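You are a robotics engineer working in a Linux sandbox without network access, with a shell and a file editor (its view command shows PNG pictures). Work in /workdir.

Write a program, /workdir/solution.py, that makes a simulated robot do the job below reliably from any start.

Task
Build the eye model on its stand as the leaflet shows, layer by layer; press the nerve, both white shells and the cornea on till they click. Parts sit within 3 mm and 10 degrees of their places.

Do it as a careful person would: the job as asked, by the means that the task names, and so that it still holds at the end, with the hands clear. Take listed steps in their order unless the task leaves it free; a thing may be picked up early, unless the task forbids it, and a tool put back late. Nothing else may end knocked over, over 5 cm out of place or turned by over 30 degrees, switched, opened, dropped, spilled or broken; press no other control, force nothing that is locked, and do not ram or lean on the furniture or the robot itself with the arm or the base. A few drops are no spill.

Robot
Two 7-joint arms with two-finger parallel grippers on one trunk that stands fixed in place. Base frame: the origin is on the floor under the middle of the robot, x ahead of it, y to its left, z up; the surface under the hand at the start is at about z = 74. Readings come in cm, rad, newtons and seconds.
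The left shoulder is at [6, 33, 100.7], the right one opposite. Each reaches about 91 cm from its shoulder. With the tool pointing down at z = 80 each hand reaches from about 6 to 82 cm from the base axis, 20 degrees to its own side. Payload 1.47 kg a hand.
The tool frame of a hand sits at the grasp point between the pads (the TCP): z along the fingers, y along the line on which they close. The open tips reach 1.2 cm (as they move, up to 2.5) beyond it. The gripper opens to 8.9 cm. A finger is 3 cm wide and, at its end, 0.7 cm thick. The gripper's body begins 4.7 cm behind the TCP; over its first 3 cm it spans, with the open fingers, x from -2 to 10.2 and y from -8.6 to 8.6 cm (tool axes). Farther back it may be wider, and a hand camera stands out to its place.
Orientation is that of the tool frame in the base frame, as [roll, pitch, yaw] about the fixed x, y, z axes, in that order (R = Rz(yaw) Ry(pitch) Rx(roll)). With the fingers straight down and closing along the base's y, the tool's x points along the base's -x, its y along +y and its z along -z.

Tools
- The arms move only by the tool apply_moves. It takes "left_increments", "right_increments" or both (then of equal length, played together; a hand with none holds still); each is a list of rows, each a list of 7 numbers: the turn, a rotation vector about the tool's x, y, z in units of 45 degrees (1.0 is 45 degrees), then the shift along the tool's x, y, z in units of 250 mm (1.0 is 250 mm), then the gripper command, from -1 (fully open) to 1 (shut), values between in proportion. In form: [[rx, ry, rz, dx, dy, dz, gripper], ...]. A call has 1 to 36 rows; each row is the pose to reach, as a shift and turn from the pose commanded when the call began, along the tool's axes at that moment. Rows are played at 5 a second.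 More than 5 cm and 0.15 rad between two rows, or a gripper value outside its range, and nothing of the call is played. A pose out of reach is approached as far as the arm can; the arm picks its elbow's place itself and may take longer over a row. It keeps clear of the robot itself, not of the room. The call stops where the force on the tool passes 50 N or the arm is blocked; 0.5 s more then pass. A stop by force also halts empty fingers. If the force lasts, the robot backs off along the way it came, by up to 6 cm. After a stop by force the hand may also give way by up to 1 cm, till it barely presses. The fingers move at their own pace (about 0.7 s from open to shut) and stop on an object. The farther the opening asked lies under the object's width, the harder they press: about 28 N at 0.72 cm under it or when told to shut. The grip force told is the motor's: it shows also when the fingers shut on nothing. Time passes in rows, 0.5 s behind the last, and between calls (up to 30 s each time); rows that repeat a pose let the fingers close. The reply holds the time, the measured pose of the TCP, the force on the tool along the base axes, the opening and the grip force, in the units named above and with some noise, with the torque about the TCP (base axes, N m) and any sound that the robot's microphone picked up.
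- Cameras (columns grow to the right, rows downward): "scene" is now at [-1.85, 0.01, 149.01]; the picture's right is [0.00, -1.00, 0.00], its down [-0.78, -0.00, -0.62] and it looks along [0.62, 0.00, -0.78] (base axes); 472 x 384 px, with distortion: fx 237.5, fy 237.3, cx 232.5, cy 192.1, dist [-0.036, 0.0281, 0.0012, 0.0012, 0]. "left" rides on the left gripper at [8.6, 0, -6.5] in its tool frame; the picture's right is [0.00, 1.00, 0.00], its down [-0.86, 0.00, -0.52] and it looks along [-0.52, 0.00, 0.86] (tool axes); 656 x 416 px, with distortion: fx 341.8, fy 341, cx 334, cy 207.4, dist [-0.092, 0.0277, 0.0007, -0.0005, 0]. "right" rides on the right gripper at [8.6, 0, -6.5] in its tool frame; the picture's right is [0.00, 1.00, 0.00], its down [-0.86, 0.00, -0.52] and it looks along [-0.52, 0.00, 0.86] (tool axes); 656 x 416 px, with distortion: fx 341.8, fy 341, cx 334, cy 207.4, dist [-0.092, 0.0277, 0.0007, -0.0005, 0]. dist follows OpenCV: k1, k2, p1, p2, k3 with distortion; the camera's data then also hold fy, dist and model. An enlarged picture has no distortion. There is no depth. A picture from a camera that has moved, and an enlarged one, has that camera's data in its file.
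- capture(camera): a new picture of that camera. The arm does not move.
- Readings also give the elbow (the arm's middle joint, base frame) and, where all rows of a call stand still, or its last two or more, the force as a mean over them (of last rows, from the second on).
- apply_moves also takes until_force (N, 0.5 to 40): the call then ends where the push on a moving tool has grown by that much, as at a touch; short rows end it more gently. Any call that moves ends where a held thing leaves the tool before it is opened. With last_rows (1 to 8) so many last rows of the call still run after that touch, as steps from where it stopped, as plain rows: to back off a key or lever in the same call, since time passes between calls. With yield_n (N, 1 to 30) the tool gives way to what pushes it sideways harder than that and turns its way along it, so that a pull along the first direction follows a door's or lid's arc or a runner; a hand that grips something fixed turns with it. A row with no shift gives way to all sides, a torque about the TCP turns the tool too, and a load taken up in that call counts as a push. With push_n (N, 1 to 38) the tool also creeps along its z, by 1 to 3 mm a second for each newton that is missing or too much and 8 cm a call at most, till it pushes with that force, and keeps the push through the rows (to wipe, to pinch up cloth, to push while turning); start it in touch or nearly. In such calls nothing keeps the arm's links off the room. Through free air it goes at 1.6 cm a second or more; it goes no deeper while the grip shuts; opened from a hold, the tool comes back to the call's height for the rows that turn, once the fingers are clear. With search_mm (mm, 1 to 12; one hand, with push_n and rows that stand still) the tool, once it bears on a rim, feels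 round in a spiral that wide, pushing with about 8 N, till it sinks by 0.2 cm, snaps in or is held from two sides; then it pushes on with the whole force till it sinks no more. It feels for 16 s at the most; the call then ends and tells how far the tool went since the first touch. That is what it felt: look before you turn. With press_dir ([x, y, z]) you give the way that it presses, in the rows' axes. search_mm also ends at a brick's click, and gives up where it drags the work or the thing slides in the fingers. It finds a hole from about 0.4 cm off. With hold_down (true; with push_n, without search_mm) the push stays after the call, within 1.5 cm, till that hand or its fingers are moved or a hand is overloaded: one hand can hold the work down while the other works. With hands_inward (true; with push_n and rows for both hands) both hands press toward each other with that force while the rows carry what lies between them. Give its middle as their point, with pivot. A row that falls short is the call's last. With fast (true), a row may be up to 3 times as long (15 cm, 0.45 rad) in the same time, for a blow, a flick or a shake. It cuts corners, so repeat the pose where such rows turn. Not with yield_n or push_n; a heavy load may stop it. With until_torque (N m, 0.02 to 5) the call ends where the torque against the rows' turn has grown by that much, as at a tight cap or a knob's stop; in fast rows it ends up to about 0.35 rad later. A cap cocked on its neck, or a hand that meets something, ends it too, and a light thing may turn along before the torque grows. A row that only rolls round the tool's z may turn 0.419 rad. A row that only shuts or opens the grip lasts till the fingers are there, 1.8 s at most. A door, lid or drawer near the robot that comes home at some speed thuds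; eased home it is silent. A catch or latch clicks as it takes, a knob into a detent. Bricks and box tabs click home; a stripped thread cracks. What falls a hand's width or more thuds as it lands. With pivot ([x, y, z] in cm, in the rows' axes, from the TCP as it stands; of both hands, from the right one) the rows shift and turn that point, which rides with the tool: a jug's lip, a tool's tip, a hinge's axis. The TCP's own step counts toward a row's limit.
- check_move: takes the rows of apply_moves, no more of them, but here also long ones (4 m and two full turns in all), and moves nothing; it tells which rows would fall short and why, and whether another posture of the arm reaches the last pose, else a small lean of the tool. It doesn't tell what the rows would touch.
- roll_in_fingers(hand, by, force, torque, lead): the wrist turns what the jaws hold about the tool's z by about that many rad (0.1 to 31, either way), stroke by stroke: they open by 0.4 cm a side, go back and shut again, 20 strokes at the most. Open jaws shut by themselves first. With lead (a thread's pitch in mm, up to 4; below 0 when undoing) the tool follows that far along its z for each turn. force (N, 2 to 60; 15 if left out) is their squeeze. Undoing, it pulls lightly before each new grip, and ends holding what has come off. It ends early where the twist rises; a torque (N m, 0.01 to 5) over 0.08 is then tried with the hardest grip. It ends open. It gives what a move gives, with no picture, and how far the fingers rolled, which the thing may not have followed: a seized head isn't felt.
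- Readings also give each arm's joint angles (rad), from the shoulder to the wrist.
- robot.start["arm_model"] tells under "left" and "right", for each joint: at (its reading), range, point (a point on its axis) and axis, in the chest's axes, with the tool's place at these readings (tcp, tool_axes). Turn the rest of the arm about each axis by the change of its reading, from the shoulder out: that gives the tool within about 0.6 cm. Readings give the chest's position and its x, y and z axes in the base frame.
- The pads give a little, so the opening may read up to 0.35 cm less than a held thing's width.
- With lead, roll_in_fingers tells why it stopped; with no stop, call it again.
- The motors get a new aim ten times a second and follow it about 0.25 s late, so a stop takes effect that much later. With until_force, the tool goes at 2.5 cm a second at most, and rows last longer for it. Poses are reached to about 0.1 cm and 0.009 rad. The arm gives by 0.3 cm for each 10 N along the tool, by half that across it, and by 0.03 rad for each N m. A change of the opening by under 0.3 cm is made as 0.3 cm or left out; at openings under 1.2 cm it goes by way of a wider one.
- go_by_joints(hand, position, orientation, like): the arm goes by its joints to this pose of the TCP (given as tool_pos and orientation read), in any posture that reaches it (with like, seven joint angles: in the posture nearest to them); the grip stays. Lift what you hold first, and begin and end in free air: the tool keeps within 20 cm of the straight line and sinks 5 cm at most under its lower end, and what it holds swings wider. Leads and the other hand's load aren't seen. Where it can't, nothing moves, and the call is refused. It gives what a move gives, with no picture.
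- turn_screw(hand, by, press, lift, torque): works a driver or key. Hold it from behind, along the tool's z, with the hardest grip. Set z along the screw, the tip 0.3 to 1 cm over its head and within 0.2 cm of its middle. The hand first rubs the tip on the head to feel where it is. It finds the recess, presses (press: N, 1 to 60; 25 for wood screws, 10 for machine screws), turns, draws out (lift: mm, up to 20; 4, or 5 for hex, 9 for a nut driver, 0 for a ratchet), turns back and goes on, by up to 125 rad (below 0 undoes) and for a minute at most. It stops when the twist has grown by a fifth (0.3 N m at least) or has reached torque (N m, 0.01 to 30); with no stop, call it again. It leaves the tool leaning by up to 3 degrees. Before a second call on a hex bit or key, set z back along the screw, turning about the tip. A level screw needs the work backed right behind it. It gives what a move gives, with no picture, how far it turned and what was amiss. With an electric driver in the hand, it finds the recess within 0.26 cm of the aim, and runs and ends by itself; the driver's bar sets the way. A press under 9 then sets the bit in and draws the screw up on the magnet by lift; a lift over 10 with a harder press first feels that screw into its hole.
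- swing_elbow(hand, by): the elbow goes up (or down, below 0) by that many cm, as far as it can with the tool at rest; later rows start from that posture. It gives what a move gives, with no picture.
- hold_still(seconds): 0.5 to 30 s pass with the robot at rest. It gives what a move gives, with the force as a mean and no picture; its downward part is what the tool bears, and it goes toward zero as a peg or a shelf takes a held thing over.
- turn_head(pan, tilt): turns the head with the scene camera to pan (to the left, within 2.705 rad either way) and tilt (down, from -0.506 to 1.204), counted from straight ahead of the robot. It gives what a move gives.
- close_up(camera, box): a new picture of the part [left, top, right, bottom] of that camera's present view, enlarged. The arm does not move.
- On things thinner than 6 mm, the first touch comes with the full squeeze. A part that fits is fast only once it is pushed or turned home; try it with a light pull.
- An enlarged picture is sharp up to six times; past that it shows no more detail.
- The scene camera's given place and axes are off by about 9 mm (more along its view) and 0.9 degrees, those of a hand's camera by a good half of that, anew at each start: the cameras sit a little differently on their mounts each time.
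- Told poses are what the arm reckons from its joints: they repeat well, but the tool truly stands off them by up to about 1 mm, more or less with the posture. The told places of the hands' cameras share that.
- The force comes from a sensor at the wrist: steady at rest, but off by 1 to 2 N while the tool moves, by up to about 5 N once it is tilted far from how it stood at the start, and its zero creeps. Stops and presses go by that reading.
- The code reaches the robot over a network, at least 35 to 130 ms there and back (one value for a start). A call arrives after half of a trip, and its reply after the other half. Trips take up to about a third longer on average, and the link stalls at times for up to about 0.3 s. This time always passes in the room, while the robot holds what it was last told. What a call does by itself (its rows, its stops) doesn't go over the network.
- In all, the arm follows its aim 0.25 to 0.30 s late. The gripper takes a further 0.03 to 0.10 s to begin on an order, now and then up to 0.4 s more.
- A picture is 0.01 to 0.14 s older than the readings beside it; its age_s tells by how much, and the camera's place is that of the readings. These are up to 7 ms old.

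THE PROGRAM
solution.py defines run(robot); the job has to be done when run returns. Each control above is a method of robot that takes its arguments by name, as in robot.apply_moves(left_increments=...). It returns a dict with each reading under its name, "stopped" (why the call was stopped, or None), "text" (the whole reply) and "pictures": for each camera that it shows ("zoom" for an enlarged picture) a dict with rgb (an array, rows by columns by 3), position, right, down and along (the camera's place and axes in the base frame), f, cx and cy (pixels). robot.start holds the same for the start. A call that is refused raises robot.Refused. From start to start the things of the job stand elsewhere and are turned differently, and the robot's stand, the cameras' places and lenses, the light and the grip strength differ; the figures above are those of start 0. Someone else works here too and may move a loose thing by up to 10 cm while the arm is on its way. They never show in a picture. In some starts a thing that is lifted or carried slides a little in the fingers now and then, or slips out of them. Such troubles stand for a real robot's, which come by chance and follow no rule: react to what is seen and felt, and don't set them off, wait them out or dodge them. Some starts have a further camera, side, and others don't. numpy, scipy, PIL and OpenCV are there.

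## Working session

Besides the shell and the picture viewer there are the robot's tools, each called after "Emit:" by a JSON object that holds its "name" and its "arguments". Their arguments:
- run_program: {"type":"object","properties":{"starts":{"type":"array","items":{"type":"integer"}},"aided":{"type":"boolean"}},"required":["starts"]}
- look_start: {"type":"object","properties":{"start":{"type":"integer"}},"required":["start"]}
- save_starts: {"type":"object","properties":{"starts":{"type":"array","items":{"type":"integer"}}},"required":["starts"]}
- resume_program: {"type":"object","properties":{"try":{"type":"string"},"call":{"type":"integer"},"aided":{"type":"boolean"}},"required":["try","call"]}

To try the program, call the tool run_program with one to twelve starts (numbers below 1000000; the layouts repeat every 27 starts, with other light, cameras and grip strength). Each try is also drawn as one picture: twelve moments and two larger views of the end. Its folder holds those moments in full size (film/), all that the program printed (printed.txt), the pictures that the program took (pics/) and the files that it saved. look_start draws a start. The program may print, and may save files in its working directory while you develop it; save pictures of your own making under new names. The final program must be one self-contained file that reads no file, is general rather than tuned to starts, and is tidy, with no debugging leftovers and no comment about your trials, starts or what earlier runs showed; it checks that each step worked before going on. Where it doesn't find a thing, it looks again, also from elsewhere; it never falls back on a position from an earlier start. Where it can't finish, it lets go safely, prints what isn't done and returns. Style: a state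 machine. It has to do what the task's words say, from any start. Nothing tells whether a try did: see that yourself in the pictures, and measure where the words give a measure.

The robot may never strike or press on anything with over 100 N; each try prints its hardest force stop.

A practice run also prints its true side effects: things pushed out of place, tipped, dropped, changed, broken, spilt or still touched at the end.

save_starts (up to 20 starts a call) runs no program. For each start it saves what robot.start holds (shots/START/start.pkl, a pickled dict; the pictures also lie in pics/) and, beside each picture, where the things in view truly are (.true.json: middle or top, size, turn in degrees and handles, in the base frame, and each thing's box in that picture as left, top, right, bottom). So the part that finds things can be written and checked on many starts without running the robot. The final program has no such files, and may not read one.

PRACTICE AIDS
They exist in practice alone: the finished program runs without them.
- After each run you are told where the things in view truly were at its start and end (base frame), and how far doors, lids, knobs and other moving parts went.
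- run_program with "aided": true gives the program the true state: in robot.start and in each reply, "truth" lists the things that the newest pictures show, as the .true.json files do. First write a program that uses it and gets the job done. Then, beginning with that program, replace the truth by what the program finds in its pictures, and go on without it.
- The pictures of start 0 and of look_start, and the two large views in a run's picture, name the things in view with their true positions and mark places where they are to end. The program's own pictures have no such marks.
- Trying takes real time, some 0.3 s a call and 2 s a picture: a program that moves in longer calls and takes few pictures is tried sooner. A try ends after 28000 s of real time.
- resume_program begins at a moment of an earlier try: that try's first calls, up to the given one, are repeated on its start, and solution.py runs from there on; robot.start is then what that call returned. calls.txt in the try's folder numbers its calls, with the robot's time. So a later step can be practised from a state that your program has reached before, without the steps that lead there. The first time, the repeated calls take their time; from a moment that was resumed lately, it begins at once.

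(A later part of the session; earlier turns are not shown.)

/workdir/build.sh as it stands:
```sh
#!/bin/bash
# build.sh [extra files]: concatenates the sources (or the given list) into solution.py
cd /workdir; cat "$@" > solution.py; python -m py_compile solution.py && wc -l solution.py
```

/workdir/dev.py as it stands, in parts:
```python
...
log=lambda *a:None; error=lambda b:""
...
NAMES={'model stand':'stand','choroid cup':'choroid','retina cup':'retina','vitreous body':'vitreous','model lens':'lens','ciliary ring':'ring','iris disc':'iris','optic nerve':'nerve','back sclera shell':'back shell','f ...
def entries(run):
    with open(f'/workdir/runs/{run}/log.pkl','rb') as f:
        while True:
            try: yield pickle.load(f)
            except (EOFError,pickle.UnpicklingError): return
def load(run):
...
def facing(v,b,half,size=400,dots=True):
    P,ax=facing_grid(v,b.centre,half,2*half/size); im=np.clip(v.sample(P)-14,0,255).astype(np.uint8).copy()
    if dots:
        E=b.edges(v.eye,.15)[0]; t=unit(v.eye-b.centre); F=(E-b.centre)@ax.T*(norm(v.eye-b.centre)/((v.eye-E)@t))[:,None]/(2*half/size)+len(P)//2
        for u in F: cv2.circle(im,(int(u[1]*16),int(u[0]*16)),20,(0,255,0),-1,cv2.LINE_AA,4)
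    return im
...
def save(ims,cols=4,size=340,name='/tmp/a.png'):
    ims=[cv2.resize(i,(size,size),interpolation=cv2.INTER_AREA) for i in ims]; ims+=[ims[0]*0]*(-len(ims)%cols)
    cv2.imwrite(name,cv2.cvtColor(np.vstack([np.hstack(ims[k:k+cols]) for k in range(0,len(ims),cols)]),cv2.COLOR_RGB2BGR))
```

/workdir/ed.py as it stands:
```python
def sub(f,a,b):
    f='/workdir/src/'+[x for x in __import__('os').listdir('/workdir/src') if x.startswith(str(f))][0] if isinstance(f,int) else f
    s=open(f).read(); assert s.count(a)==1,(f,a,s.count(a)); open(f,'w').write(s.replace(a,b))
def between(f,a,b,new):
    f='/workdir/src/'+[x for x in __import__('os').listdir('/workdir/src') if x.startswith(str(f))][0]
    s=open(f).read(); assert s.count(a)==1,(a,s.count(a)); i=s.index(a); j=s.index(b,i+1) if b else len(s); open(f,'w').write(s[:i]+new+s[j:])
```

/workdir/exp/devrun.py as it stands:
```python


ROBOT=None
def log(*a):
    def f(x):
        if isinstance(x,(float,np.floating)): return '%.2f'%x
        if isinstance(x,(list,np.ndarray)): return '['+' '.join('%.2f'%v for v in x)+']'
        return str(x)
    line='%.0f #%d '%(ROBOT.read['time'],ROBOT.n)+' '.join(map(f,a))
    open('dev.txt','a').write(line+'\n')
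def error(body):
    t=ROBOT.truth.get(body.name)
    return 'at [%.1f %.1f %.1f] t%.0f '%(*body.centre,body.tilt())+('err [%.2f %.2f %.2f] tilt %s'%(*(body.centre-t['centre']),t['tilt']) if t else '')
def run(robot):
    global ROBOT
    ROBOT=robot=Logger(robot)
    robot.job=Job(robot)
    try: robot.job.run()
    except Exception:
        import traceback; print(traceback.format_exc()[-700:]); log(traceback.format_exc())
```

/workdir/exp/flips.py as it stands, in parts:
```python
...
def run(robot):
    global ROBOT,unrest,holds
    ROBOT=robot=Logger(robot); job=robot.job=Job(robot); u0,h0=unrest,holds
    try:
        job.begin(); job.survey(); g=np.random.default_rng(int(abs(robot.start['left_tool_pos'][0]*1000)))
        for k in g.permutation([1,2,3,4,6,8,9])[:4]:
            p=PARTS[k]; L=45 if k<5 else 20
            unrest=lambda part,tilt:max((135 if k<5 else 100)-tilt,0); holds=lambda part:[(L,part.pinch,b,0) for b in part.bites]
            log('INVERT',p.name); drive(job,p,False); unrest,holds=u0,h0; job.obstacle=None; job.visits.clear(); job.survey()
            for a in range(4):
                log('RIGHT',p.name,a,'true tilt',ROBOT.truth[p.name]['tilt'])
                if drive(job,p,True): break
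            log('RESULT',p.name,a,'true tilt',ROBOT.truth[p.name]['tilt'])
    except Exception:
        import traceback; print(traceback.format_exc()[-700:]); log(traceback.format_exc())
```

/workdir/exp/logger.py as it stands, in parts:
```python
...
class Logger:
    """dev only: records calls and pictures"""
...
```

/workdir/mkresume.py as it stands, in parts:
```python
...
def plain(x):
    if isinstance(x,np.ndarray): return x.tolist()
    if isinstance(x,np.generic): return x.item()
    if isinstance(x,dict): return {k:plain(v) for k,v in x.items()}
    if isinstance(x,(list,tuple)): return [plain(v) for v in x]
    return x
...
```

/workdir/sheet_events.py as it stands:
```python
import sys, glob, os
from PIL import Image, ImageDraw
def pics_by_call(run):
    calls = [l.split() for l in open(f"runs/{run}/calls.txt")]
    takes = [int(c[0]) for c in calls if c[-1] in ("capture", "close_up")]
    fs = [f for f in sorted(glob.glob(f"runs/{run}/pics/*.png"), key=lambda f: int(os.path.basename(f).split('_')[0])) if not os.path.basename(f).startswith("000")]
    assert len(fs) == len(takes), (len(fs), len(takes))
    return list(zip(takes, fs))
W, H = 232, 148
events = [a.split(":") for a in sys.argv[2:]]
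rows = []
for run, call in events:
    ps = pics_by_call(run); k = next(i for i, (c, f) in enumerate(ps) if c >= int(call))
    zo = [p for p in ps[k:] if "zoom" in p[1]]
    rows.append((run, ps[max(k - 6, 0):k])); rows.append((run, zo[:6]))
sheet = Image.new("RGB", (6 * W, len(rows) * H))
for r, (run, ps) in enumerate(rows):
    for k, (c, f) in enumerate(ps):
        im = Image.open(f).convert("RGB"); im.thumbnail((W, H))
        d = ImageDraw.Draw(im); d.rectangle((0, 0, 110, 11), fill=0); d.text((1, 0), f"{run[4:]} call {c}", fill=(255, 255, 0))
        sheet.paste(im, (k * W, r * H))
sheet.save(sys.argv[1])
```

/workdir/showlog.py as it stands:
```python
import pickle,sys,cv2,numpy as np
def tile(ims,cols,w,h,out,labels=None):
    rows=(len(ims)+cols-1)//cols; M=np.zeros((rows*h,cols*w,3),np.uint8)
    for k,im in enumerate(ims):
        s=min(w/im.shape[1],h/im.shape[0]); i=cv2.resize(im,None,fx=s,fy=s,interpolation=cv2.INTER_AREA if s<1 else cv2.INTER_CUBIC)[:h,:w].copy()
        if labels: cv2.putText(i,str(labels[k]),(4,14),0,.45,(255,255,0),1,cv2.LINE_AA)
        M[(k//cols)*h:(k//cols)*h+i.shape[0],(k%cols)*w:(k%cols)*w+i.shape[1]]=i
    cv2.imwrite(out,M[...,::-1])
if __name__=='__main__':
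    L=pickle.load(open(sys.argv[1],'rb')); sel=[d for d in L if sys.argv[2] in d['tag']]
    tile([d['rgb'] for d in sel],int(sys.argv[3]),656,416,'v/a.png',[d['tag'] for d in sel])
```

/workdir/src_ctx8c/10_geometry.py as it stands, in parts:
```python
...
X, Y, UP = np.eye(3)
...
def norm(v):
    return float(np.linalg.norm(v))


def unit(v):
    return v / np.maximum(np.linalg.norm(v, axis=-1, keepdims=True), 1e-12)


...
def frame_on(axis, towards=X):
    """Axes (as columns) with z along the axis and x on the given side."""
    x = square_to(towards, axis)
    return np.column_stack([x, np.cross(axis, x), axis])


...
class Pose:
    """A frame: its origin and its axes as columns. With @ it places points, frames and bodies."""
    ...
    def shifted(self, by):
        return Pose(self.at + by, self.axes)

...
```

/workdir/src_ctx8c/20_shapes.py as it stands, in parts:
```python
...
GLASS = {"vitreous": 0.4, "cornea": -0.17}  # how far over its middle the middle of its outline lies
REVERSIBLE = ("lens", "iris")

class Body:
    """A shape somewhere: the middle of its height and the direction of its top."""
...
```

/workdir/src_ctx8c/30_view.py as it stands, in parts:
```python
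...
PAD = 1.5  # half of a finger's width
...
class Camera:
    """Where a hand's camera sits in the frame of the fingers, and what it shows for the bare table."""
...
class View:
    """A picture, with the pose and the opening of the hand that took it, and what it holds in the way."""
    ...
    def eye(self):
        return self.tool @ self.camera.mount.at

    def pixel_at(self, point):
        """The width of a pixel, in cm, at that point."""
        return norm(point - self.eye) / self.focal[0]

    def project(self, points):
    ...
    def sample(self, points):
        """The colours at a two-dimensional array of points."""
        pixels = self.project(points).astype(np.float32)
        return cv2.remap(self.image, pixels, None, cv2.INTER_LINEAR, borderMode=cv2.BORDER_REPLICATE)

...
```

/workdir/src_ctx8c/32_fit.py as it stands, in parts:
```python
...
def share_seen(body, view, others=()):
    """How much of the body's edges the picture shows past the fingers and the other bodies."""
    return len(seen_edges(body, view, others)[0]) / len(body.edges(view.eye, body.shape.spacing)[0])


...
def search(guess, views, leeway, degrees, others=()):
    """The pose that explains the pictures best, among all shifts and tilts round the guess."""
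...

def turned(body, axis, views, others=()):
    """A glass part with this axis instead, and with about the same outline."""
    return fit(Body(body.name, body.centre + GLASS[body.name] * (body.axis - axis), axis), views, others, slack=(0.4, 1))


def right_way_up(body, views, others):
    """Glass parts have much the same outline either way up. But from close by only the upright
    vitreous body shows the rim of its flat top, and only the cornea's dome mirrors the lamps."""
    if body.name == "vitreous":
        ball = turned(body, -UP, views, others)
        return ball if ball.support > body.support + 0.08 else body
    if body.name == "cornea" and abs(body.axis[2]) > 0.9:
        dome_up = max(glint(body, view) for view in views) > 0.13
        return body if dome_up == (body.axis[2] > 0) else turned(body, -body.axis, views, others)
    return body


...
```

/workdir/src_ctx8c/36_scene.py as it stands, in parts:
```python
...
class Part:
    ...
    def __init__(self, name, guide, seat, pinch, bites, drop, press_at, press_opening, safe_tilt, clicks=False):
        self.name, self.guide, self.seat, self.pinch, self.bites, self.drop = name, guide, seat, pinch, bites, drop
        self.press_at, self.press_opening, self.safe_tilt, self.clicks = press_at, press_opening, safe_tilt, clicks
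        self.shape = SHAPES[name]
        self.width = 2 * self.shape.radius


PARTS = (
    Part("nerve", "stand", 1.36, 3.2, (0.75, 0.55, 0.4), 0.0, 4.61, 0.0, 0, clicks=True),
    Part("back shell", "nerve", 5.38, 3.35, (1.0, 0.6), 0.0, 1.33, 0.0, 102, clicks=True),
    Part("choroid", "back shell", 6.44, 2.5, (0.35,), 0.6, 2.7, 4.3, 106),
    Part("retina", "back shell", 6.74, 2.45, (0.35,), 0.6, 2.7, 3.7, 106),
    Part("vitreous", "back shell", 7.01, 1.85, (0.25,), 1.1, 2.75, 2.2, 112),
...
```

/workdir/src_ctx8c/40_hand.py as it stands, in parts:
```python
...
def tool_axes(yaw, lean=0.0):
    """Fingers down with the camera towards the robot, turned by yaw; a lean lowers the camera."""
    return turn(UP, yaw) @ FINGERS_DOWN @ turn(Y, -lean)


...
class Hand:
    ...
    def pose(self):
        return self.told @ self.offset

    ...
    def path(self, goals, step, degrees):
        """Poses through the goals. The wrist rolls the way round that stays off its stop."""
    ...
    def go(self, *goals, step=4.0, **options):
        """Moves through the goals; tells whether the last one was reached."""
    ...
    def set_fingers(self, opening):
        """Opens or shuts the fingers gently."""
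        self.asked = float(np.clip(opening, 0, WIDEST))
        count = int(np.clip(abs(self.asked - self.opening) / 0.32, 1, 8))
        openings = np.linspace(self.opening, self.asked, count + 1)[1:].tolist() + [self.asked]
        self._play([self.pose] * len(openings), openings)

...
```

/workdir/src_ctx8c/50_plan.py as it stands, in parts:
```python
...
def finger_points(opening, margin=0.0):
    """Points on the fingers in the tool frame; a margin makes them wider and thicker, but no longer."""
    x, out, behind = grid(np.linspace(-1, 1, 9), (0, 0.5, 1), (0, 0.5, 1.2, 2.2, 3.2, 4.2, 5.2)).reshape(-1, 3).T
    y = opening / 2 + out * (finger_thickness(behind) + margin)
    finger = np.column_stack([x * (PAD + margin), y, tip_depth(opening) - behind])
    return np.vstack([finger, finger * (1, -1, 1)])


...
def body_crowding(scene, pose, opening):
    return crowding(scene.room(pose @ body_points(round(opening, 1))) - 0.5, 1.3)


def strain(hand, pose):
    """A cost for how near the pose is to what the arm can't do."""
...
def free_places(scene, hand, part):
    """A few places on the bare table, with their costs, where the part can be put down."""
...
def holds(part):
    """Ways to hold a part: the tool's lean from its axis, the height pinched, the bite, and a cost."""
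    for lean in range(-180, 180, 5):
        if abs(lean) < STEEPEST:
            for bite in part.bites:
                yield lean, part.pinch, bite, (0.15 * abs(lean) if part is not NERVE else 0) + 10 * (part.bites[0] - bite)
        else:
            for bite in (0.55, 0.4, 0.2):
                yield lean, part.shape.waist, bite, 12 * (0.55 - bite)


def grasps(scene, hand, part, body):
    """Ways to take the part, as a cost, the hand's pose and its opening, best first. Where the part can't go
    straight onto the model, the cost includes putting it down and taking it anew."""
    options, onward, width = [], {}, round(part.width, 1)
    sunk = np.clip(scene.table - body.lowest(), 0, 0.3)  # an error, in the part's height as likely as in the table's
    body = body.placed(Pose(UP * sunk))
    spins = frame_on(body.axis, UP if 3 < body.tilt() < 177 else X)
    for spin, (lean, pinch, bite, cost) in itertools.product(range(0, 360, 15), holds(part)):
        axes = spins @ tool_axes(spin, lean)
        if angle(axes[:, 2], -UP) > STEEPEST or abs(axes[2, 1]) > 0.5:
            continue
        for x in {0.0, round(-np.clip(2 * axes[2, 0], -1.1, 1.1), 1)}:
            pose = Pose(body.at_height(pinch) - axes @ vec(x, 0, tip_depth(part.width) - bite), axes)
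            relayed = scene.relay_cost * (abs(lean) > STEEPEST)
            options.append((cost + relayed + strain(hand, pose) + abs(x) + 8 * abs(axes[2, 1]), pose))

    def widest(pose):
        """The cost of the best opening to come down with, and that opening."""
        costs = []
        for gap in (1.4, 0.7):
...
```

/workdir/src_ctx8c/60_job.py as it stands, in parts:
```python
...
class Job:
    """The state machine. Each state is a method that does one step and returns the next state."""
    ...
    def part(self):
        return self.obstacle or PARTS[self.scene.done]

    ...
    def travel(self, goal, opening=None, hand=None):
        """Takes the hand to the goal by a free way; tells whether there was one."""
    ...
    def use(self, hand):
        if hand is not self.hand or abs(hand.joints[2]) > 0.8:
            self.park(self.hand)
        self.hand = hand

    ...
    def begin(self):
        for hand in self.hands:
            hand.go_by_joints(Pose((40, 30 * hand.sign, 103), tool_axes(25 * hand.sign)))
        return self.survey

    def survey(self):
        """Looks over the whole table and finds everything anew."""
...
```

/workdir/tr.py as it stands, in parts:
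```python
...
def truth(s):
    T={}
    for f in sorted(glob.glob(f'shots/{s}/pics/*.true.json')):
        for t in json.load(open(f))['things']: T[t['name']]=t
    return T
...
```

```bash
cd /workdir
cat dev.py | cut -c1-220 | head -40; echo; grep -l "iris" runs/0[12]*/dev.txt | wc -l; grep -h "iris" runs/0[12]*/dev.txt | grep -E "tilt (1[0-9][0-9]|[6-9][0-9])" | head -5 | cut -c1-200; grep -n "log(" src/60_job.py | cut -c1-200 | head -40
```

```text
import glob,pickle,sys,time
for _f in sorted(glob.glob('/workdir/src/*.py')): exec(compile(open(_f).read(),_f,'exec'))
from showlog import tile
log=lambda *a:None; error=lambda b:""
np.set_printoptions(suppress=True,linewidth=200,precision=2)
NAMES={'model stand':'stand','choroid cup':'choroid','retina cup':'retina','vitreous body':'vitreous','model lens':'lens','ciliary ring':'ring','iris disc':'iris','optic nerve':'nerve','back sclera shell':'back shell','f
def entries(run):
    with open(f'/workdir/runs/{run}/log.pkl','rb') as f:
        while True:
            try: yield pickle.load(f)
            except (EOFError,pickle.UnpicklingError): return
def load(run):
    cams={h:Camera() for h in HANDS}; views=[]; T={}
    for e in entries(run):
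        r=e['reply']
        for t in r.get('truth') or []: T.setdefault(NAMES.get(t['name'],t['name']),t)
        if e['call'] in('capture','close_up'):
            h=e['kw']['camera']; d=r['pictures'][h if e['call']=='capture' else 'zoom']
            v=View(d,cams[h],e['read'][h+'_opening']); v.rgb=d['rgb']; v.tag=e['tag']; v.side=h; v.n=e['n']; v.wide=e['call']=='capture'; v.truth={NAMES.get(t['name'],t['name']):t for t in r.get('truth') or []}; views.ap
    return views,cams,T
def draw(v,bodies,k=1,cols=((0,255,0),(255,0,255),(0,255,255),(255,255,0))):
    im=cv2.resize(v.rgb,None,fx=k,fy=k,interpolation=cv2.INTER_CUBIC)
    for i,b in enumerate(bodies):
        P=b.edges(v.eye,.15)[0] if hasattr(b,'edges') else b
        for u in (v.project(P)+.5)*k-.5: cv2.circle(im,(int(u[0]*16),int(u[1]*16)),18,cols[i%len(cols)],-1,cv2.LINE_AA,4)
    return im
RUNS5=[f'005_start{s}' for s in (27,28,29,30,31,32,34,36,37,38,39,40)]
def load5(run):
    views,cams,T=load(run); M=pickle.load(open('/workdir/mounts5.pkl','rb'))
    for h in HANDS: cams[h].mount=Pose(*M[run,h])
    return views,cams,T
def loadba(run):
    views,cams,T=load(run); M=pickle.load(open('/workdir/ba3.pkl','rb'))
    for h in HANDS: cams[h].mount=Pose(*M[run,h][:2])
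    for v in views:
        off=M[run,v.side][2]; k=0 if v.tag[:7]=='survey0' else 1 if v.tag[:7]=='survey1' else 2; v.tool=v.tool.shifted(off[:3]+off[3+3*k:6+3*k])
    return views,cams,T
def facing(v,b,half,size=400,dots=True):
    P,ax=facing_grid(v,b.centre,half,2*half/size); im=np.clip(v.sample(P)-14,0,255).astype(np.uint8).copy()
    if dots:

75
94 #74 found iris 0.77 at [57.7 19.0 74.8] t3 err [0.13 0.22 -0.19] tilt 180
153 #117 found iris 0.66 at [57.7 19.0 74.8] t4 err [0.10 0.16 -0.15] tilt 180
218 #155 found iris 0.70 at [57.7 19.0 74.8] t3 err [0.14 0.18 -0.21] tilt 180
287 #193 found iris 0.75 at [57.8 19.1 74.7] t3 err [0.17 0.26 -0.35] tilt 180
147 #16 found iris 0.78 at [57.7 19.0 74.8] t3 err [0.13 0.18 -0.16] tilt 180
23:            log('>', state.__name__, self.hand.side)  #dev
29:                log('STUCK', repr(e)[:200], self.hand.stopped)  #dev
70:            log('no reach', goal.at, len(way), hand.joints)  #dev
98:                log('put down', _, (hand.pose @ hand.held).centre, (hand.pose @ hand.held).axis, 'drop', (hand.pose @ hand.held).lowest() - self.scene.table, hand.pose.at - pose.at, pose.axes[:, 2]
140:        log('calibrated', hand.camera.mount.at, len(views), error(stand))  #dev
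159:        log('held', hand.held.centre, hand.held.axis, 'along', along, found.support, still.support, hand.opening)  #dev
169:        log('guide', guide.name, shift, found.centre - guide.centre, found.support)  #dev
202:        log('boards', *[vec(*pose.at, heading(pose.axes[:, 0])) for pose, _ in scene.boards])  #dev
225:        log('chosen', self.part.name, cost)  #dev
237:        log('inspect', body.name, body.axis, body.support, scene.credit(body, self.views), error(body))  #dev
258:        log('grasp', _, (pose.inverse() @ body).centre, (pose.inverse() @ body).axis, pose.axes[:, 2], hand.winding(pose)[0], opening, hand.joints)  #dev
261:        log('still', still.centre - body.centre, still.support)  #dev
271:        log('shut', hand.pose.at - pose.at, hand.opening, hand._read('finger_force'), hand.force - rest)  #dev
293:                log('place', cost, release_height(scene, part, self.goal), self.goal.axes[:, 2], hand.winding(self.goal)[0], hand.pose.at - self.goal.at, hand.joints)  #dev
323:            log('replan', height)  #dev
353:        log('lowered', hand.pose.at - self.goal.at, hand.force - rest, bool(hand.stopped))  #dev
360:            log('felt', hand.pose.at - self.goal.at, hand.force - rest)  #dev
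365:        log('seated', hand.pose.at - self.goal.at, too_high(), self.link.clicked)  #dev
379:        log('verify', body.name, body.centre - seat.centre, body.tilt(), body.support, credit, error(body))  #dev
386:            log('askew', askew.centre - seat.centre, askew.tilt(), scene.credit(askew, self.views))  #dev
413:        log('touch', hand.pose.at - pose.at, pose.axes[:, 2])  #dev
416:        log('pressed', hand.pose.at - pose.at, self.link.clicked)  #dev
432:        log('SLIPPED', lost.centre, hand.opening)  #dev
```

```bash
cd /workdir && grep -lE "iris.*tilt (1[0-9][0-9]|[6-9][0-9])" runs/0*/dev.txt; grep -hE "lens.*tilt (1[0-9][0-9])" runs/0*/dev.txt | wc -l; grep -lE "lens.*tilt (1[0-9][0-9])" runs/0*/dev.txt
cat > t42.py <<'EOF'
"""collects enlarged pictures of the loose iris with its true tilt"""
from dev import *
from multiprocessing import Pool
import os
def one(run):
    out=[]; T={}
    for e in entries(run):
        for t in e['reply'].get('truth') or []: T[NAMES.get(t['name'],t['name'])]=t
        if e['call']!='close_up' or 'state' not in e or 'iris' not in T: continue
        h=e['kw']['camera']; st=e['state']
        try: m,w,held,_=st[h]
        except Exception: continue
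        if held or w is None: continue
        t=next((t for t in e['reply'].get('truth') or [] if t['name']=='iris disc'),None)
        if not t: continue
        cam=Camera(); cam.mount=Pose(*m); cam.white=w
        v=View(e['reply']['pictures']['zoom'],cam,e['read'][h+'_opening']); b=Body('iris',t['centre'])
        if norm(v.project(b.centre)-v.size/2)>150 or v.pixel_at(b.centre)>.035: continue
        b=search(b,[v],.6,60)
        if b.support>.55: out.append((run,e['n'],t['tilt'],e['reply']['pictures']['zoom'],m,e['read'][h+'_opening'],b.centre,b.axis))
    return out
if __name__=='__main__':
    runs=[os.path.basename(d) for d in sorted(glob.glob('runs/0*')) if os.path.exists(d+'/log.pkl') and int(os.path.basename(d)[:3])>=14]
    with Pool(os.cpu_count()) as p: R=sum(p.map(one,runs),[])
    pickle.dump(R,open('cache/iris.pkl','wb')); print(len(runs),len(R),sum(r[2]>90 for r in R))
EOF
nproc; timeout 560 python t42.py 2>&1 | tail -3
```

```text
runs/013_start65/dev.txt
runs/016_start65/dev.txt
runs/020_start118/dev.txt
0
2
48 372 8
```

```bash
cd /workdir && cat > t43.py <<'EOF'
from dev import *
import json
from PIL import Image
def streaks(body, view):
    face = body.axis * np.sign((view.eye - body.centre) @ body.axis)
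    spins = np.arange(0.7, 1.2, 0.06)[:, None] * np.exp(2j * np.pi * np.arange(120) / 120)
    points = body.centre + np.dstack([spins.real, spins.imag, np.full(spins.shape, body.shape.height / 2)]) @ frame_on(face).T
    shade = np.log(view.sample(points)).mean((0, 2))
    return np.median(np.abs(2 * shade - np.roll(shade, 3) - np.roll(shade, -3)))
R=pickle.load(open('cache/iris.pkl','rb')); out=[]
for run,n,tilt,pic,m,op,c,a in R:
    cam=Camera(); cam.mount=Pose(*m); v=View(pic,cam,op); b=Body('iris',c,a)
    out.append((streaks(b,v),tilt,run,n,v,b))
def pics_by_call(run):
    calls = [l.split() for l in open(f"runs/{run}/calls.txt")]
    takes = [int(c[0]) for c in calls if c[-1] in ("capture", "close_up")]
    fs = [f for f in sorted(glob.glob(f"runs/{run}/pics/*.png"), key=lambda f: int(f.split('/')[-1].split('_')[0])) if "/000" not in f]
    return dict(zip(takes, fs))
for run,cs,tilt,z in (('025_start1013',(422,426,430,480,483),180,74.2),('025_start1013',(523,527),180,84.7),('024_start15',(408,411),30,75.8),('024_start18',(368,371),30,75.8)):
  P=pics_by_call(run)
  for c in cs:
    d=json.load(open(P[c][:-4]+'.json')); d={k:np.array(x) if isinstance(x,list) else x for k,x in d.items()}; d['rgb']=np.array(Image.open(P[c]).convert('RGB'))
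    v=View(d,Camera(),8.88); u=(v.size/2-v.middle)/v.focal; ray=d['along']+u[0]*d['right']+u[1]*d['down']
    b=search(Body('iris',v.eye+ray*(z-v.eye[2])/ray[2]),[v],1.0,60); out.append((streaks(b,v),tilt,run,c,v,b))
up=sorted([o for o in out if o[1]<90],key=lambda o:o[0]); dn=sorted([o for o in out if o[1]>=90],key=lambda o:-o[0])
print('up',np.round(np.percentile([o[0] for o in up],[0,1,5,50,100]),3)); print('down',np.round([o[0] for o in dn],3).tolist())
ims=[facing(o[4],o[5],1.8,120,False) for o in up[:8]+dn[:8]]
Image.fromarray(np.vstack([np.hstack(ims[:8]),np.hstack(ims[8:16])])).save('/tmp/ir.png'); print([(round(float(o[0]),3),o[2],o[3]) for o in up[:8]])
EOF
python t43.py
```

```text
up [0.01 0.01 0.02 0.27 0.46]
down [0.06400000303983688, 0.035999998450279236, 0.03099999949336052, 0.03099999949336052, 0.029999999329447746, 0.02199999988079071, 0.010999999940395355, 0.010999999940395355, 0.00800000037997961, 0.007000000216066837, 0.007000000216066837, 0.007000000216066837, 0.006000000052154064, 0.006000000052154064, 0.006000000052154064]
[(0.006, '020_start110', 657), (0.007, '020_start110', 630), (0.012, '020_start114', 499), (0.013, '022_start144', 555), (0.013, '022_start144', 551), (0.013, '023_start162', 513), (0.014, '023_start171', 578), (0.015, '022_start139', 639)]
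```

View /tmp/ir.png

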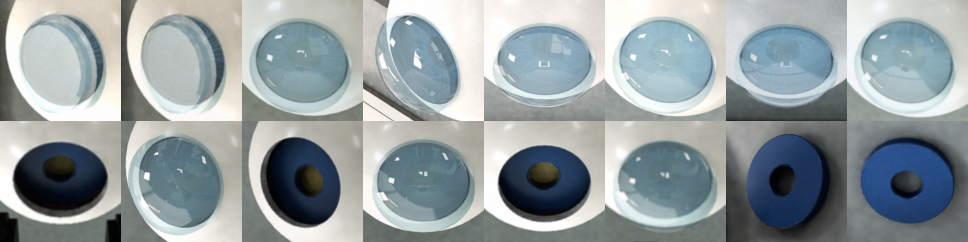

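```bash
cd /workdir && cat >> t43.py <<'EOF'
done={}
for run in {o[2] for o in out if o[2][:3] not in('024','025')}:
    for e in entries(run):
        if 'state' in e: done[run,e['n']]=e['state']['done']
keep=[o for o in out if done.get((o[2],o[3]),7)<=7]
up=sorted([o for o in keep if o[1]<90],key=lambda o:o[0]); dn=sorted([o for o in keep if o[1]>=90],key=lambda o:-o[0])
print('bare up',len(up),[(round(float(o[0]),3),o[2],o[3]) for o in up[:6]]); print('bare down',[round(float(o[0]),3) for o in dn])
EOF
python t43.py | tail -2; cat t19.py | cut -c1-240 | head -30; grep -n "def finger_points" -A8 src/50_plan.py; sed -n 228,243p src/60_job.py; sed -n 370,395p src/60_job.py
```

```text
bare up 218 [(0.119, '024_start15', 408), (0.122, '015_start59', 26), (0.15, '023_start169', 406), (0.157, '023_start167', 393), (0.163, '023_start171', 466), (0.18, '023_start163', 416)]
bare down [0.011, 0.011, 0.008, 0.007, 0.007, 0.007, 0.006, 0.006, 0.006]
from t14 import *
rng=np.random.default_rng(int(sys.argv[1]))
for run in RUNS5[int(sys.argv[1])::4]:
    for name in ('front shell','ring','cornea','back shell','retina','vitreous'):
        S=scene5(run); t1=time.time(); H=[FH(Link(R),s) for s in HANDS]
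        k=[p.name for p in PARTS].index(name); p=PARTS[k]; S.done=k
        for q in PARTS[:k]: del S.loose[q.name]
        c=free_places(S,H[rng.integers(2)],p)[rng.integers(4)][1]
        b=Body(name,c,-UP); S.loose[name]=Body(name,c+UP*(74-b.lowest()),-UP)
        print(run[9:],*story(S,p,H,True),'%.0fs'%(time.time()-t1),flush=True)
8:def finger_points(opening, margin=0.0):
9-    """Points on the fingers in the tool frame; a margin makes them wider and thicker, but no longer."""
10-    x, out, behind = grid(np.linspace(-1, 1, 9), (0, 0.5, 1), (0, 0.5, 1.2, 2.2, 3.2, 4.2, 5.2)).reshape(-1, 3).T
11-    y = opening / 2 + out * (finger_thickness(behind) + margin)
12-    finger = np.column_stack([x * (PAD + margin), y, tip_depth(opening) - behind])
13-    return np.vstack([finger, finger * (1, -1, 1)])
14-
15-
16-@functools.lru_cache(None)
    def inspect(self):
        """Measures the part from close by."""
        scene, guess = self.scene, self.scene.loose[self.part.name]
        self.views, = self.look_at(guess)
        others = scene.others(guess.name)
        body = search(Body(guess.name, guess.centre) if guess.name in REVERSIBLE else guess, self.views, 1.5, 180, others)
        if norm(body.centre - guess.centre) > 1 or body.support < 0.7:
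            body = max(body, search(Body(body.name, body.centre), self.views, 1.5, 180, others), key=lambda one: one.merit)
        body = right_way_up(body, self.views, others)
        log('inspect', body.name, body.axis, body.support, scene.credit(body, self.views), error(body))  #dev
        twin = Body("front shell", body.centre)
        mistaken = body.name == "back shell" and search(twin, self.views, 1.5, 180).merit > body.merit
        if mistaken or body.support < 0.5 or scene.credit(body, self.views) < 0.25:
            scene.doubts.append(guess)
            return self.survey
        scene.loose[body.name] = body
    def verify(self):
        """Looks at how the part sits. It is then passed, pressed or taken off again."""
        part, scene = self.part, self.scene
        self.views, model_views = self.look_at(scene.seat(part), scene.model())
        if not scene.track_model(model_views, [scene.seat(part)]):
            return self.survey
        seat, others = scene.seat(part), scene.others(part.name)
        body = scene.loose[part.name] = search(seat, self.views, 0.8, 30, others)
        credit = scene.credit(body, self.views)
        log('verify', body.name, body.centre - seat.centre, body.tilt(), body.support, credit, error(body))  #dev
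        if self.link.clicked and part.clicks and norm(body.centre - seat.centre) < 0.8:
            return self.accept
        if credit < 0.55:
            askew = search(seat, self.views, 2.0, 180, others)
            if scene.credit(askew, self.views) > credit + 0.12:
                body = scene.loose[part.name] = askew
            log('askew', askew.centre - seat.centre, askew.tilt(), scene.credit(askew, self.views))  #dev
        if scene.credit(body, self.views) < 0.3:
            return self.survey
        misfit = max(norm(body.centre - seat.centre) / 0.3, body.tilt() / 10)
        if not part.clicks and misfit < (1.1 if self.presses else 0.8):
            return self.accept
        return self.press if misfit < 3 and self.presses < 2 else self.pick

    def press(self):
        """Presses a part on till it clicks, or settles one that only lies in place with a light push."""
```

```bash
cd /workdir && python - <<'EOF'
from ed import *
sub(32,'''def turned(body, axis''','''def streaks(body, view):
    """How much the shade changes round the face of the iris that the camera sees."""
    face = body.axis * np.sign((view.eye - body.centre) @ body.axis)
    spins = np.arange(0.7, 1.2, 0.06)[:, None] * np.exp(2j * np.pi * np.arange(120) / 120)
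    points = np.dstack([spins.real, spins.imag, np.full(spins.shape, body.shape.height / 2)]) @ frame_on(face).T
    shade = np.log(view.sample(body.centre + points)).mean((0, 2))
    return np.median(np.abs(2 * shade - np.roll(shade, 3) - np.roll(shade, -3)))


def turned(body, axis''')
sub(32,'''    """Glass parts have much the same outline either way up. But from close by only the upright
    vitreous body shows the rim of its flat top, and only the cornea's dome mirrors the lamps."""
''','''    """Some parts have much the same outline either way up. But from close by only the upright vitreous body shows
    the rim of its flat top, only the cornea's dome mirrors the lamps, and only the front of the iris is streaked."""
    if body.name == "iris":
        view = max(views, key=lambda one: abs(unit(one.eye - body.centre) @ body.axis) * share_seen(body, one, others))
        body = copy.copy(body)
        body.axis = body.axis * np.sign((view.eye - body.centre) @ body.axis) * np.sign(streaks(body, view) - 0.045)
''')
EOF
sed -n 1,200p t14.py | cut -c1-260 | grep -n "def story" -A22
sed -e "s/for name in .*/for name in ('iris',):/" t19.py > t44.py; timeout 500 python t44.py 0 | cut -c1-400
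```

```text
23:def story(S,p,H,always=False):
24-    o=[]
25-    for k in range(4):
26-        b=S.loose[p.name]; h,far=sorted(H,key=lambda h:norm(h.shoulder-b.centre)); g=next(grasps(S,h,p,b),None)
27-        gain=(g[0] if g else 170)-3-.6*(norm(far.shoulder-b.centre)-norm(h.shoulder-b.centre))
28-        if gain>0:
29-            g2=next(grasps(S,far,p,b),None)
30-            if g2 and g2[0]<gain: g,h=g2,far
31-        if not g: o.append('NONE'); break
32-        h.at=g[1]; h.op=p.width; h.held=held=g[1].inverse()@b; del S.loose[p.name]; pl=next(placements(S,h,p,held),None)
33-        lean=lambda q:'%+.0f@%.0f'%(-angle(q.axes[:,2],-UP)*np.sign(q.axes[2,0]),heading(q.axes[:,2]))
34-        o.append('%s t%.0f c%.0f %s'%(h.side[0],b.tilt(),g[0],lean(g[1])))
35-        if pl and pl[0]<30:
36-            o.append('place c%.0f %s'%(pl[0],lean(pl[1])))
37-            if not always and k==0 and g[0]<12 and p is not NERVE: o=[]
38-            break
39-        pd=next(put_downs(S,h,p),None)
40-        if not pd: o.append('NOPUT'); break
41-        n=pd[1]@held; o.append('put c%.0f %s t%.0f d%.1f (%.0f %.0f);'%(pd[0],lean(pd[1]),n.tilt(),n.lowest()-74,*n.centre[:2])); S.loose[p.name]=settle(p,n)
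42-    S.loose.pop(p.name,None)
43-    for h in H: h.held=None
44-    return o and [p.name[:4]+':']+o
45-if __name__=='__main__':
27 iris: l t180 c140 +0@75 put c85 -0@0 t180 d0.1 (61 3); l t180 c140 +0@75 put c85 -0@0 t180 d0.1 (61 3); l t180 c140 +0@75 put c85 -0@0 t180 d0.1 (61 3); l t180 c140 +0@75 put c85 -0@0 t180 d0.1 (61 3); 18s
31 iris: l t180 c139 +0@15 put c81 -0@0 t180 d0.1 (47 5); l t180 c139 +0@15 put c81 -0@0 t180 d0.1 (47 5); l t180 c139 +0@15 put c81 -0@0 t180 d0.1 (47 5); l t180 c139 +0@15 put c81 -0@0 t180 d0.1 (47 5); 19s
37 iris: r t180 c139 +0@0 put c85 -0@0 t180 d0.1 (56 -28); r t180 c139 +0@-45 put c81 -0@0 t180 d0.1 (56 -28); r t180 c139 +0@-45 put c81 -0@0 t180 d0.1 (56 -28); r t180 c139 +0@-45 put c81 -0@0 t180 d0.1 (56 -28); 15s
```

Emit:
{"name": "save_starts", "arguments": {"starts": [1013]}}

```text
shots/1013: start.pkl, pics/000_scene.true.json, pics/000_right.true.json, pics/000_left.true.json
```

```bash
cd /workdir
cat > exp/corner.py <<'EOF'
# dev only: touches the bare table with leaned fingers
def run(robot):
    global ROBOT
    ROBOT=robot=Logger(robot); job=robot.job=Job(robot)
    job.scene.find_parts=lambda *a:None
    job.begin(); job.survey(); S=job.scene
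    for hand in job.hands:
        job.use(hand); place=free_places(S,hand,PARTS[7])[0][1]
        for lean in (0,30,45,-30,-45,-55):
            best=min((strain(hand,p)+body_crowding(S,p,3.4),k,p) for k,p in enumerate(Pose(place+UP*3,tool_axes(y,lean)) for y in range(0,360,15)))[2]
            low=lambda:(hand.pose@finger_points(round(hand.opening,1)))[:,2].min()-S.table
            if not job.travel(best.shifted(UP),3.4): print('no way',lean); continue
            hand.set_fingers(3.4); hand.go(hand.pose.shifted(-UP*(low()-0.6))); rest=hand.force
            hand.go(hand.pose.shifted(-UP*1.2),step=.08,until_force=3)
            print(hand.side,lean,'low %.2f'%low(),'force %.1f'%(hand.force-rest)[2],'roll %.3f'%hand.pose.axes[2,1],hand.opening)
            hand.go(hand.pose.shifted(UP*3))
EOF
./build.sh src/*.py exp/logger.py exp/devrun.py exp/corner.py
```

```text
2005 solution.py
```

Emit:
{"name": "run_program", "arguments": {"starts": [1013], "aided": true}}

```text
start 1013: the program ran to its end; ended at 159 s after 115 calls; force stops 0; side effects: none; picture: runs/027_start1013/film.png
truly, at the start (base frame, cm): model stand middle [58.1, 1.0, 75.2], turned 112.0 degrees; choroid cup middle [59.1, 15.1, 75.8], turned 87.0 degrees; retina cup middle [75.9, -9.8, 76.2], turned -72.0 degrees; vitreous body middle [66.7, -14.6, 76.3], turned -102.0 degrees; model lens middle [60.5, -12.2, 76.0], turned -90.0 degrees; ciliary ring middle [59.8, 23.2, 75.3], turned 161.0 degrees; iris disc middle [68.3, 17.0, 75.8], turned -83.0 degrees; optic nerve middle [68.5, 28.2, 75.6], turned -71.0 degrees; back sclera shell middle [76.5, 29.7, 76.5], turned -20.0 degrees; front sclera shell middle [76.6, -25.2, 75.8], turned 169.0 degrees; cornea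 middle [58.3, -20.7, 75.5], turned 110.0 degrees; right model board middle [66.7, -16.7, 74.8], turned -90.0 degrees; left model board middle [68.8, 21.6, 74.9], turned -83.0 degrees; orange t-shirt middle [65.2, 48.7, 76.8], its own corners (two of the hem, then the upper outer ends) [[58.9, 50.5, 74.2], [61.7, 41.8, 74.2], [64.8, 39.1, 74.1], [60.8, 57.0, 74.1]], the middle of its top edge [75.1, 46.6, 74.2], 20% lying open
truly, at the end (base frame, cm): model stand middle [58.1, 1.0, 75.2], turned 112.0 degrees; choroid cup middle [59.1, 15.1, 75.8], turned 87.0 degrees; retina cup middle [75.9, -9.8, 76.2], turned -72.0 degrees; vitreous body middle [66.7, -14.6, 76.3], turned -102.0 degrees; model lens middle [60.5, -12.2, 76.0], turned -90.0 degrees; ciliary ring middle [59.8, 23.2, 75.3], turned 161.0 degrees; iris disc middle [68.3, 17.0, 75.8], turned -83.0 degrees; back sclera shell middle [76.5, 29.7, 76.5], turned -20.0 degrees; front sclera shell middle [76.6, -25.2, 75.8], turned 169.0 degrees; cornea middle [58.3, -20.7, 75.5], turned 110.0 degrees; right model board middle [66.7, -16.7, 74.8], turned -90.0 degrees; orange t-shirt middle [65.2, 48.7, 76.8], its own corners (two of the hem, then the upper outer ends) [[58.9, 50.5, 74.2], [61.7, 41.8, 74.2], [64.8, 39.1, 74.1], [60.8, 57.0, 74.1]], the middle of its top edge [75.1, 46.6, 74.2], 20% lying open
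left 0 low 0.25 force -0.1 roll 0.003 3.39
left 30 low 0.21 force 0.2 roll 0.001 3.39
left 45 low 0.17 force 0.8 roll -0.000 3.39
left -30 low 0.27 force 0.6 roll 0.001 3.39
left -45 low 0.25 force 0.4 roll -0.004 3.39
left -55 low 0.26 force 0.6 roll 0.004 3.39
right 0 low 0.10 force 0.4 roll 0.004 3.36
right 30 low 0.04 force 0.4 roll 0.000 3.36
right 45 low 0.01 force 0.4 roll -0.001 3.36
right -30 low 0.14 force 0.3 roll 0.000 3.36
right -45 low 0.15 force 0.5 roll 0.002 3.36
right -55 low 0.18 force 0.5 roll -0.002 3.36
```

```bash
cd /workdir
python - <<'EOF'
from ed import *
between(32,'def streaks(body, view):','def turned(body','''def streaked_side_up(iris, views, others):
    """The iris with its axis out of its front, which is streaked where the back is plain."""
    view = max(views, key=lambda one: abs(unit(one.eye - iris.centre) @ iris.axis) * share_seen(iris, one, others))
    face = iris.axis * np.sign((view.eye - iris.centre) @ iris.axis)
    spins = np.arange(0.7, 1.2, 0.06)[:, None] * np.exp(2j * np.pi * np.arange(120) / 120)
    points = np.dstack([spins.real, spins.imag, np.full(spins.shape, iris.shape.height / 2)]) @ frame_on(face).T
    shade = np.log(view.sample(iris.centre + points)).mean((0, 2))
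    streaked = np.median(np.abs(2 * shade - np.roll(shade, 3) - np.roll(shade, -3))) > 0.045
    iris = copy.copy(iris)
    iris.axis = face if streaked else -face
    return iris


''')
between(32,'    """Some parts have much the same outline','    if body.name == "vitreous":\n        ball','''    """Some parts have much the same outline either way up. But from close by only the upright
    vitreous body shows the rim of its flat top, and only the cornea's dome mirrors the lamps."""
    if body.name == "iris":
        return streaked_side_up(body, views, others)
''')
sub(20,'REVERSIBLE = ("lens", "iris")','REVERSIBLE = ("lens", "iris")  # their edges are the same either way up')
sub(50,'''            for bite in (0.55, 0.4, 0.2):
                yield lean, part.shape.waist, bite, 12 * (0.55 - bite)''','''            for bite in (0.55, 0.4, 0.2):
                yield lean, 0.0 if part.thin else part.shape.waist, bite, 12 * (0.55 - bite)''')
sub(50,'''    """Ways to hold a part: the tool's lean from its axis, the height pinched, the bite, and a cost."""''',
 '''    """Ways to hold a part: the tool's lean from its axis, the height pinched, the bite, and a cost.
    A thin part that lies upside down is reached only at its upper edge, by the corners of the pads."""''')
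sub(50,'round(-np.clip(2 * axes[2, 0], -1.1, 1.1), 1)}','round(-np.clip(2 * axes[2, 0], -corner, corner), 1)}')
sub(50,'''    options, onward, width = [], {}, round(part.width, 1)
''','''    options, onward, width, corner = [], {}, round(part.width, 1), PAD - (0.2 if part.thin else 0.4)
''')
sub(36,'        self.width = 2 * self.shape.radius\n','        self.width, self.thin = 2 * self.shape.radius, self.shape.height < 0.5\n')
sub(60,'''            return self.survey
        misfit =''','''            return self.survey
        if part.name == "iris":
            body = scene.loose[part.name] = streaked_side_up(body, self.views, others)
        misfit =''')
EOF
for k in 0 1; do timeout 500 python t44.py $k | cut -c1-300 & done; wait
```

```text
27 iris: l t180 c101 +35@90 put c41 -75@45 t70 d1.4 (45 7); l t0 c16 -0@0 place c2 -0@0 9s
31 iris: l t180 c96 +35@45 put c35 -75@45 t70 d1.4 (47 5); l t0 c17 -0@0 place c2 -0@0 10s
37 iris: r t180 c96 +35@-45 put c39 -75@150 t70 d1.4 (47 -29); r t0 c17 -0@0 place c2 -0@0 8s
28 iris: l t180 c96 +35@60 put c35 -75@45 t70 d1.4 (48 6); l t0 c17 -0@0 place c2 -0@0 10s
32 iris: l t180 c98 +35@-135 put c40 -75@-75 t70 d1.4 (41 34); l t0 c16 -0@0 place c2 -0@0 8s
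38 iris: l t180 c96 +35@45 put c35 -75@45 t70 d1.4 (45 5); l t0 c17 -0@0 place c2 -0@0 10s
```

```bash
cd /workdir && python - <<'EOF'
s=open('exp/flips.py').read()
s=s.replace("for k in g.permutation([1,2,3,4,6,8,9])[:4]:","for k in [7,7,7,7]:")
s=s.replace("max((135 if k<5 else 100)-tilt,0); holds=lambda part:[(L,part.pinch,b,0) for b in part.bites]","3*max(112-tilt,0); holds=lambda part:[(L,0.4,0.2,0) for L in (35,40,45,50)]")
s=s.replace("log('RESULT',p.name,a,'true tilt',ROBOT.truth[p.name]['tilt'])","log('RESULT',p.name,a,'true tilt',ROBOT.truth[p.name]['tilt'])")
open('exp/irisflip.py','w').write(s)
EOF
./build.sh src/*.py exp/logger.py exp/devrun.py exp/irisflip.py
```

```text
2021 solution.py
```

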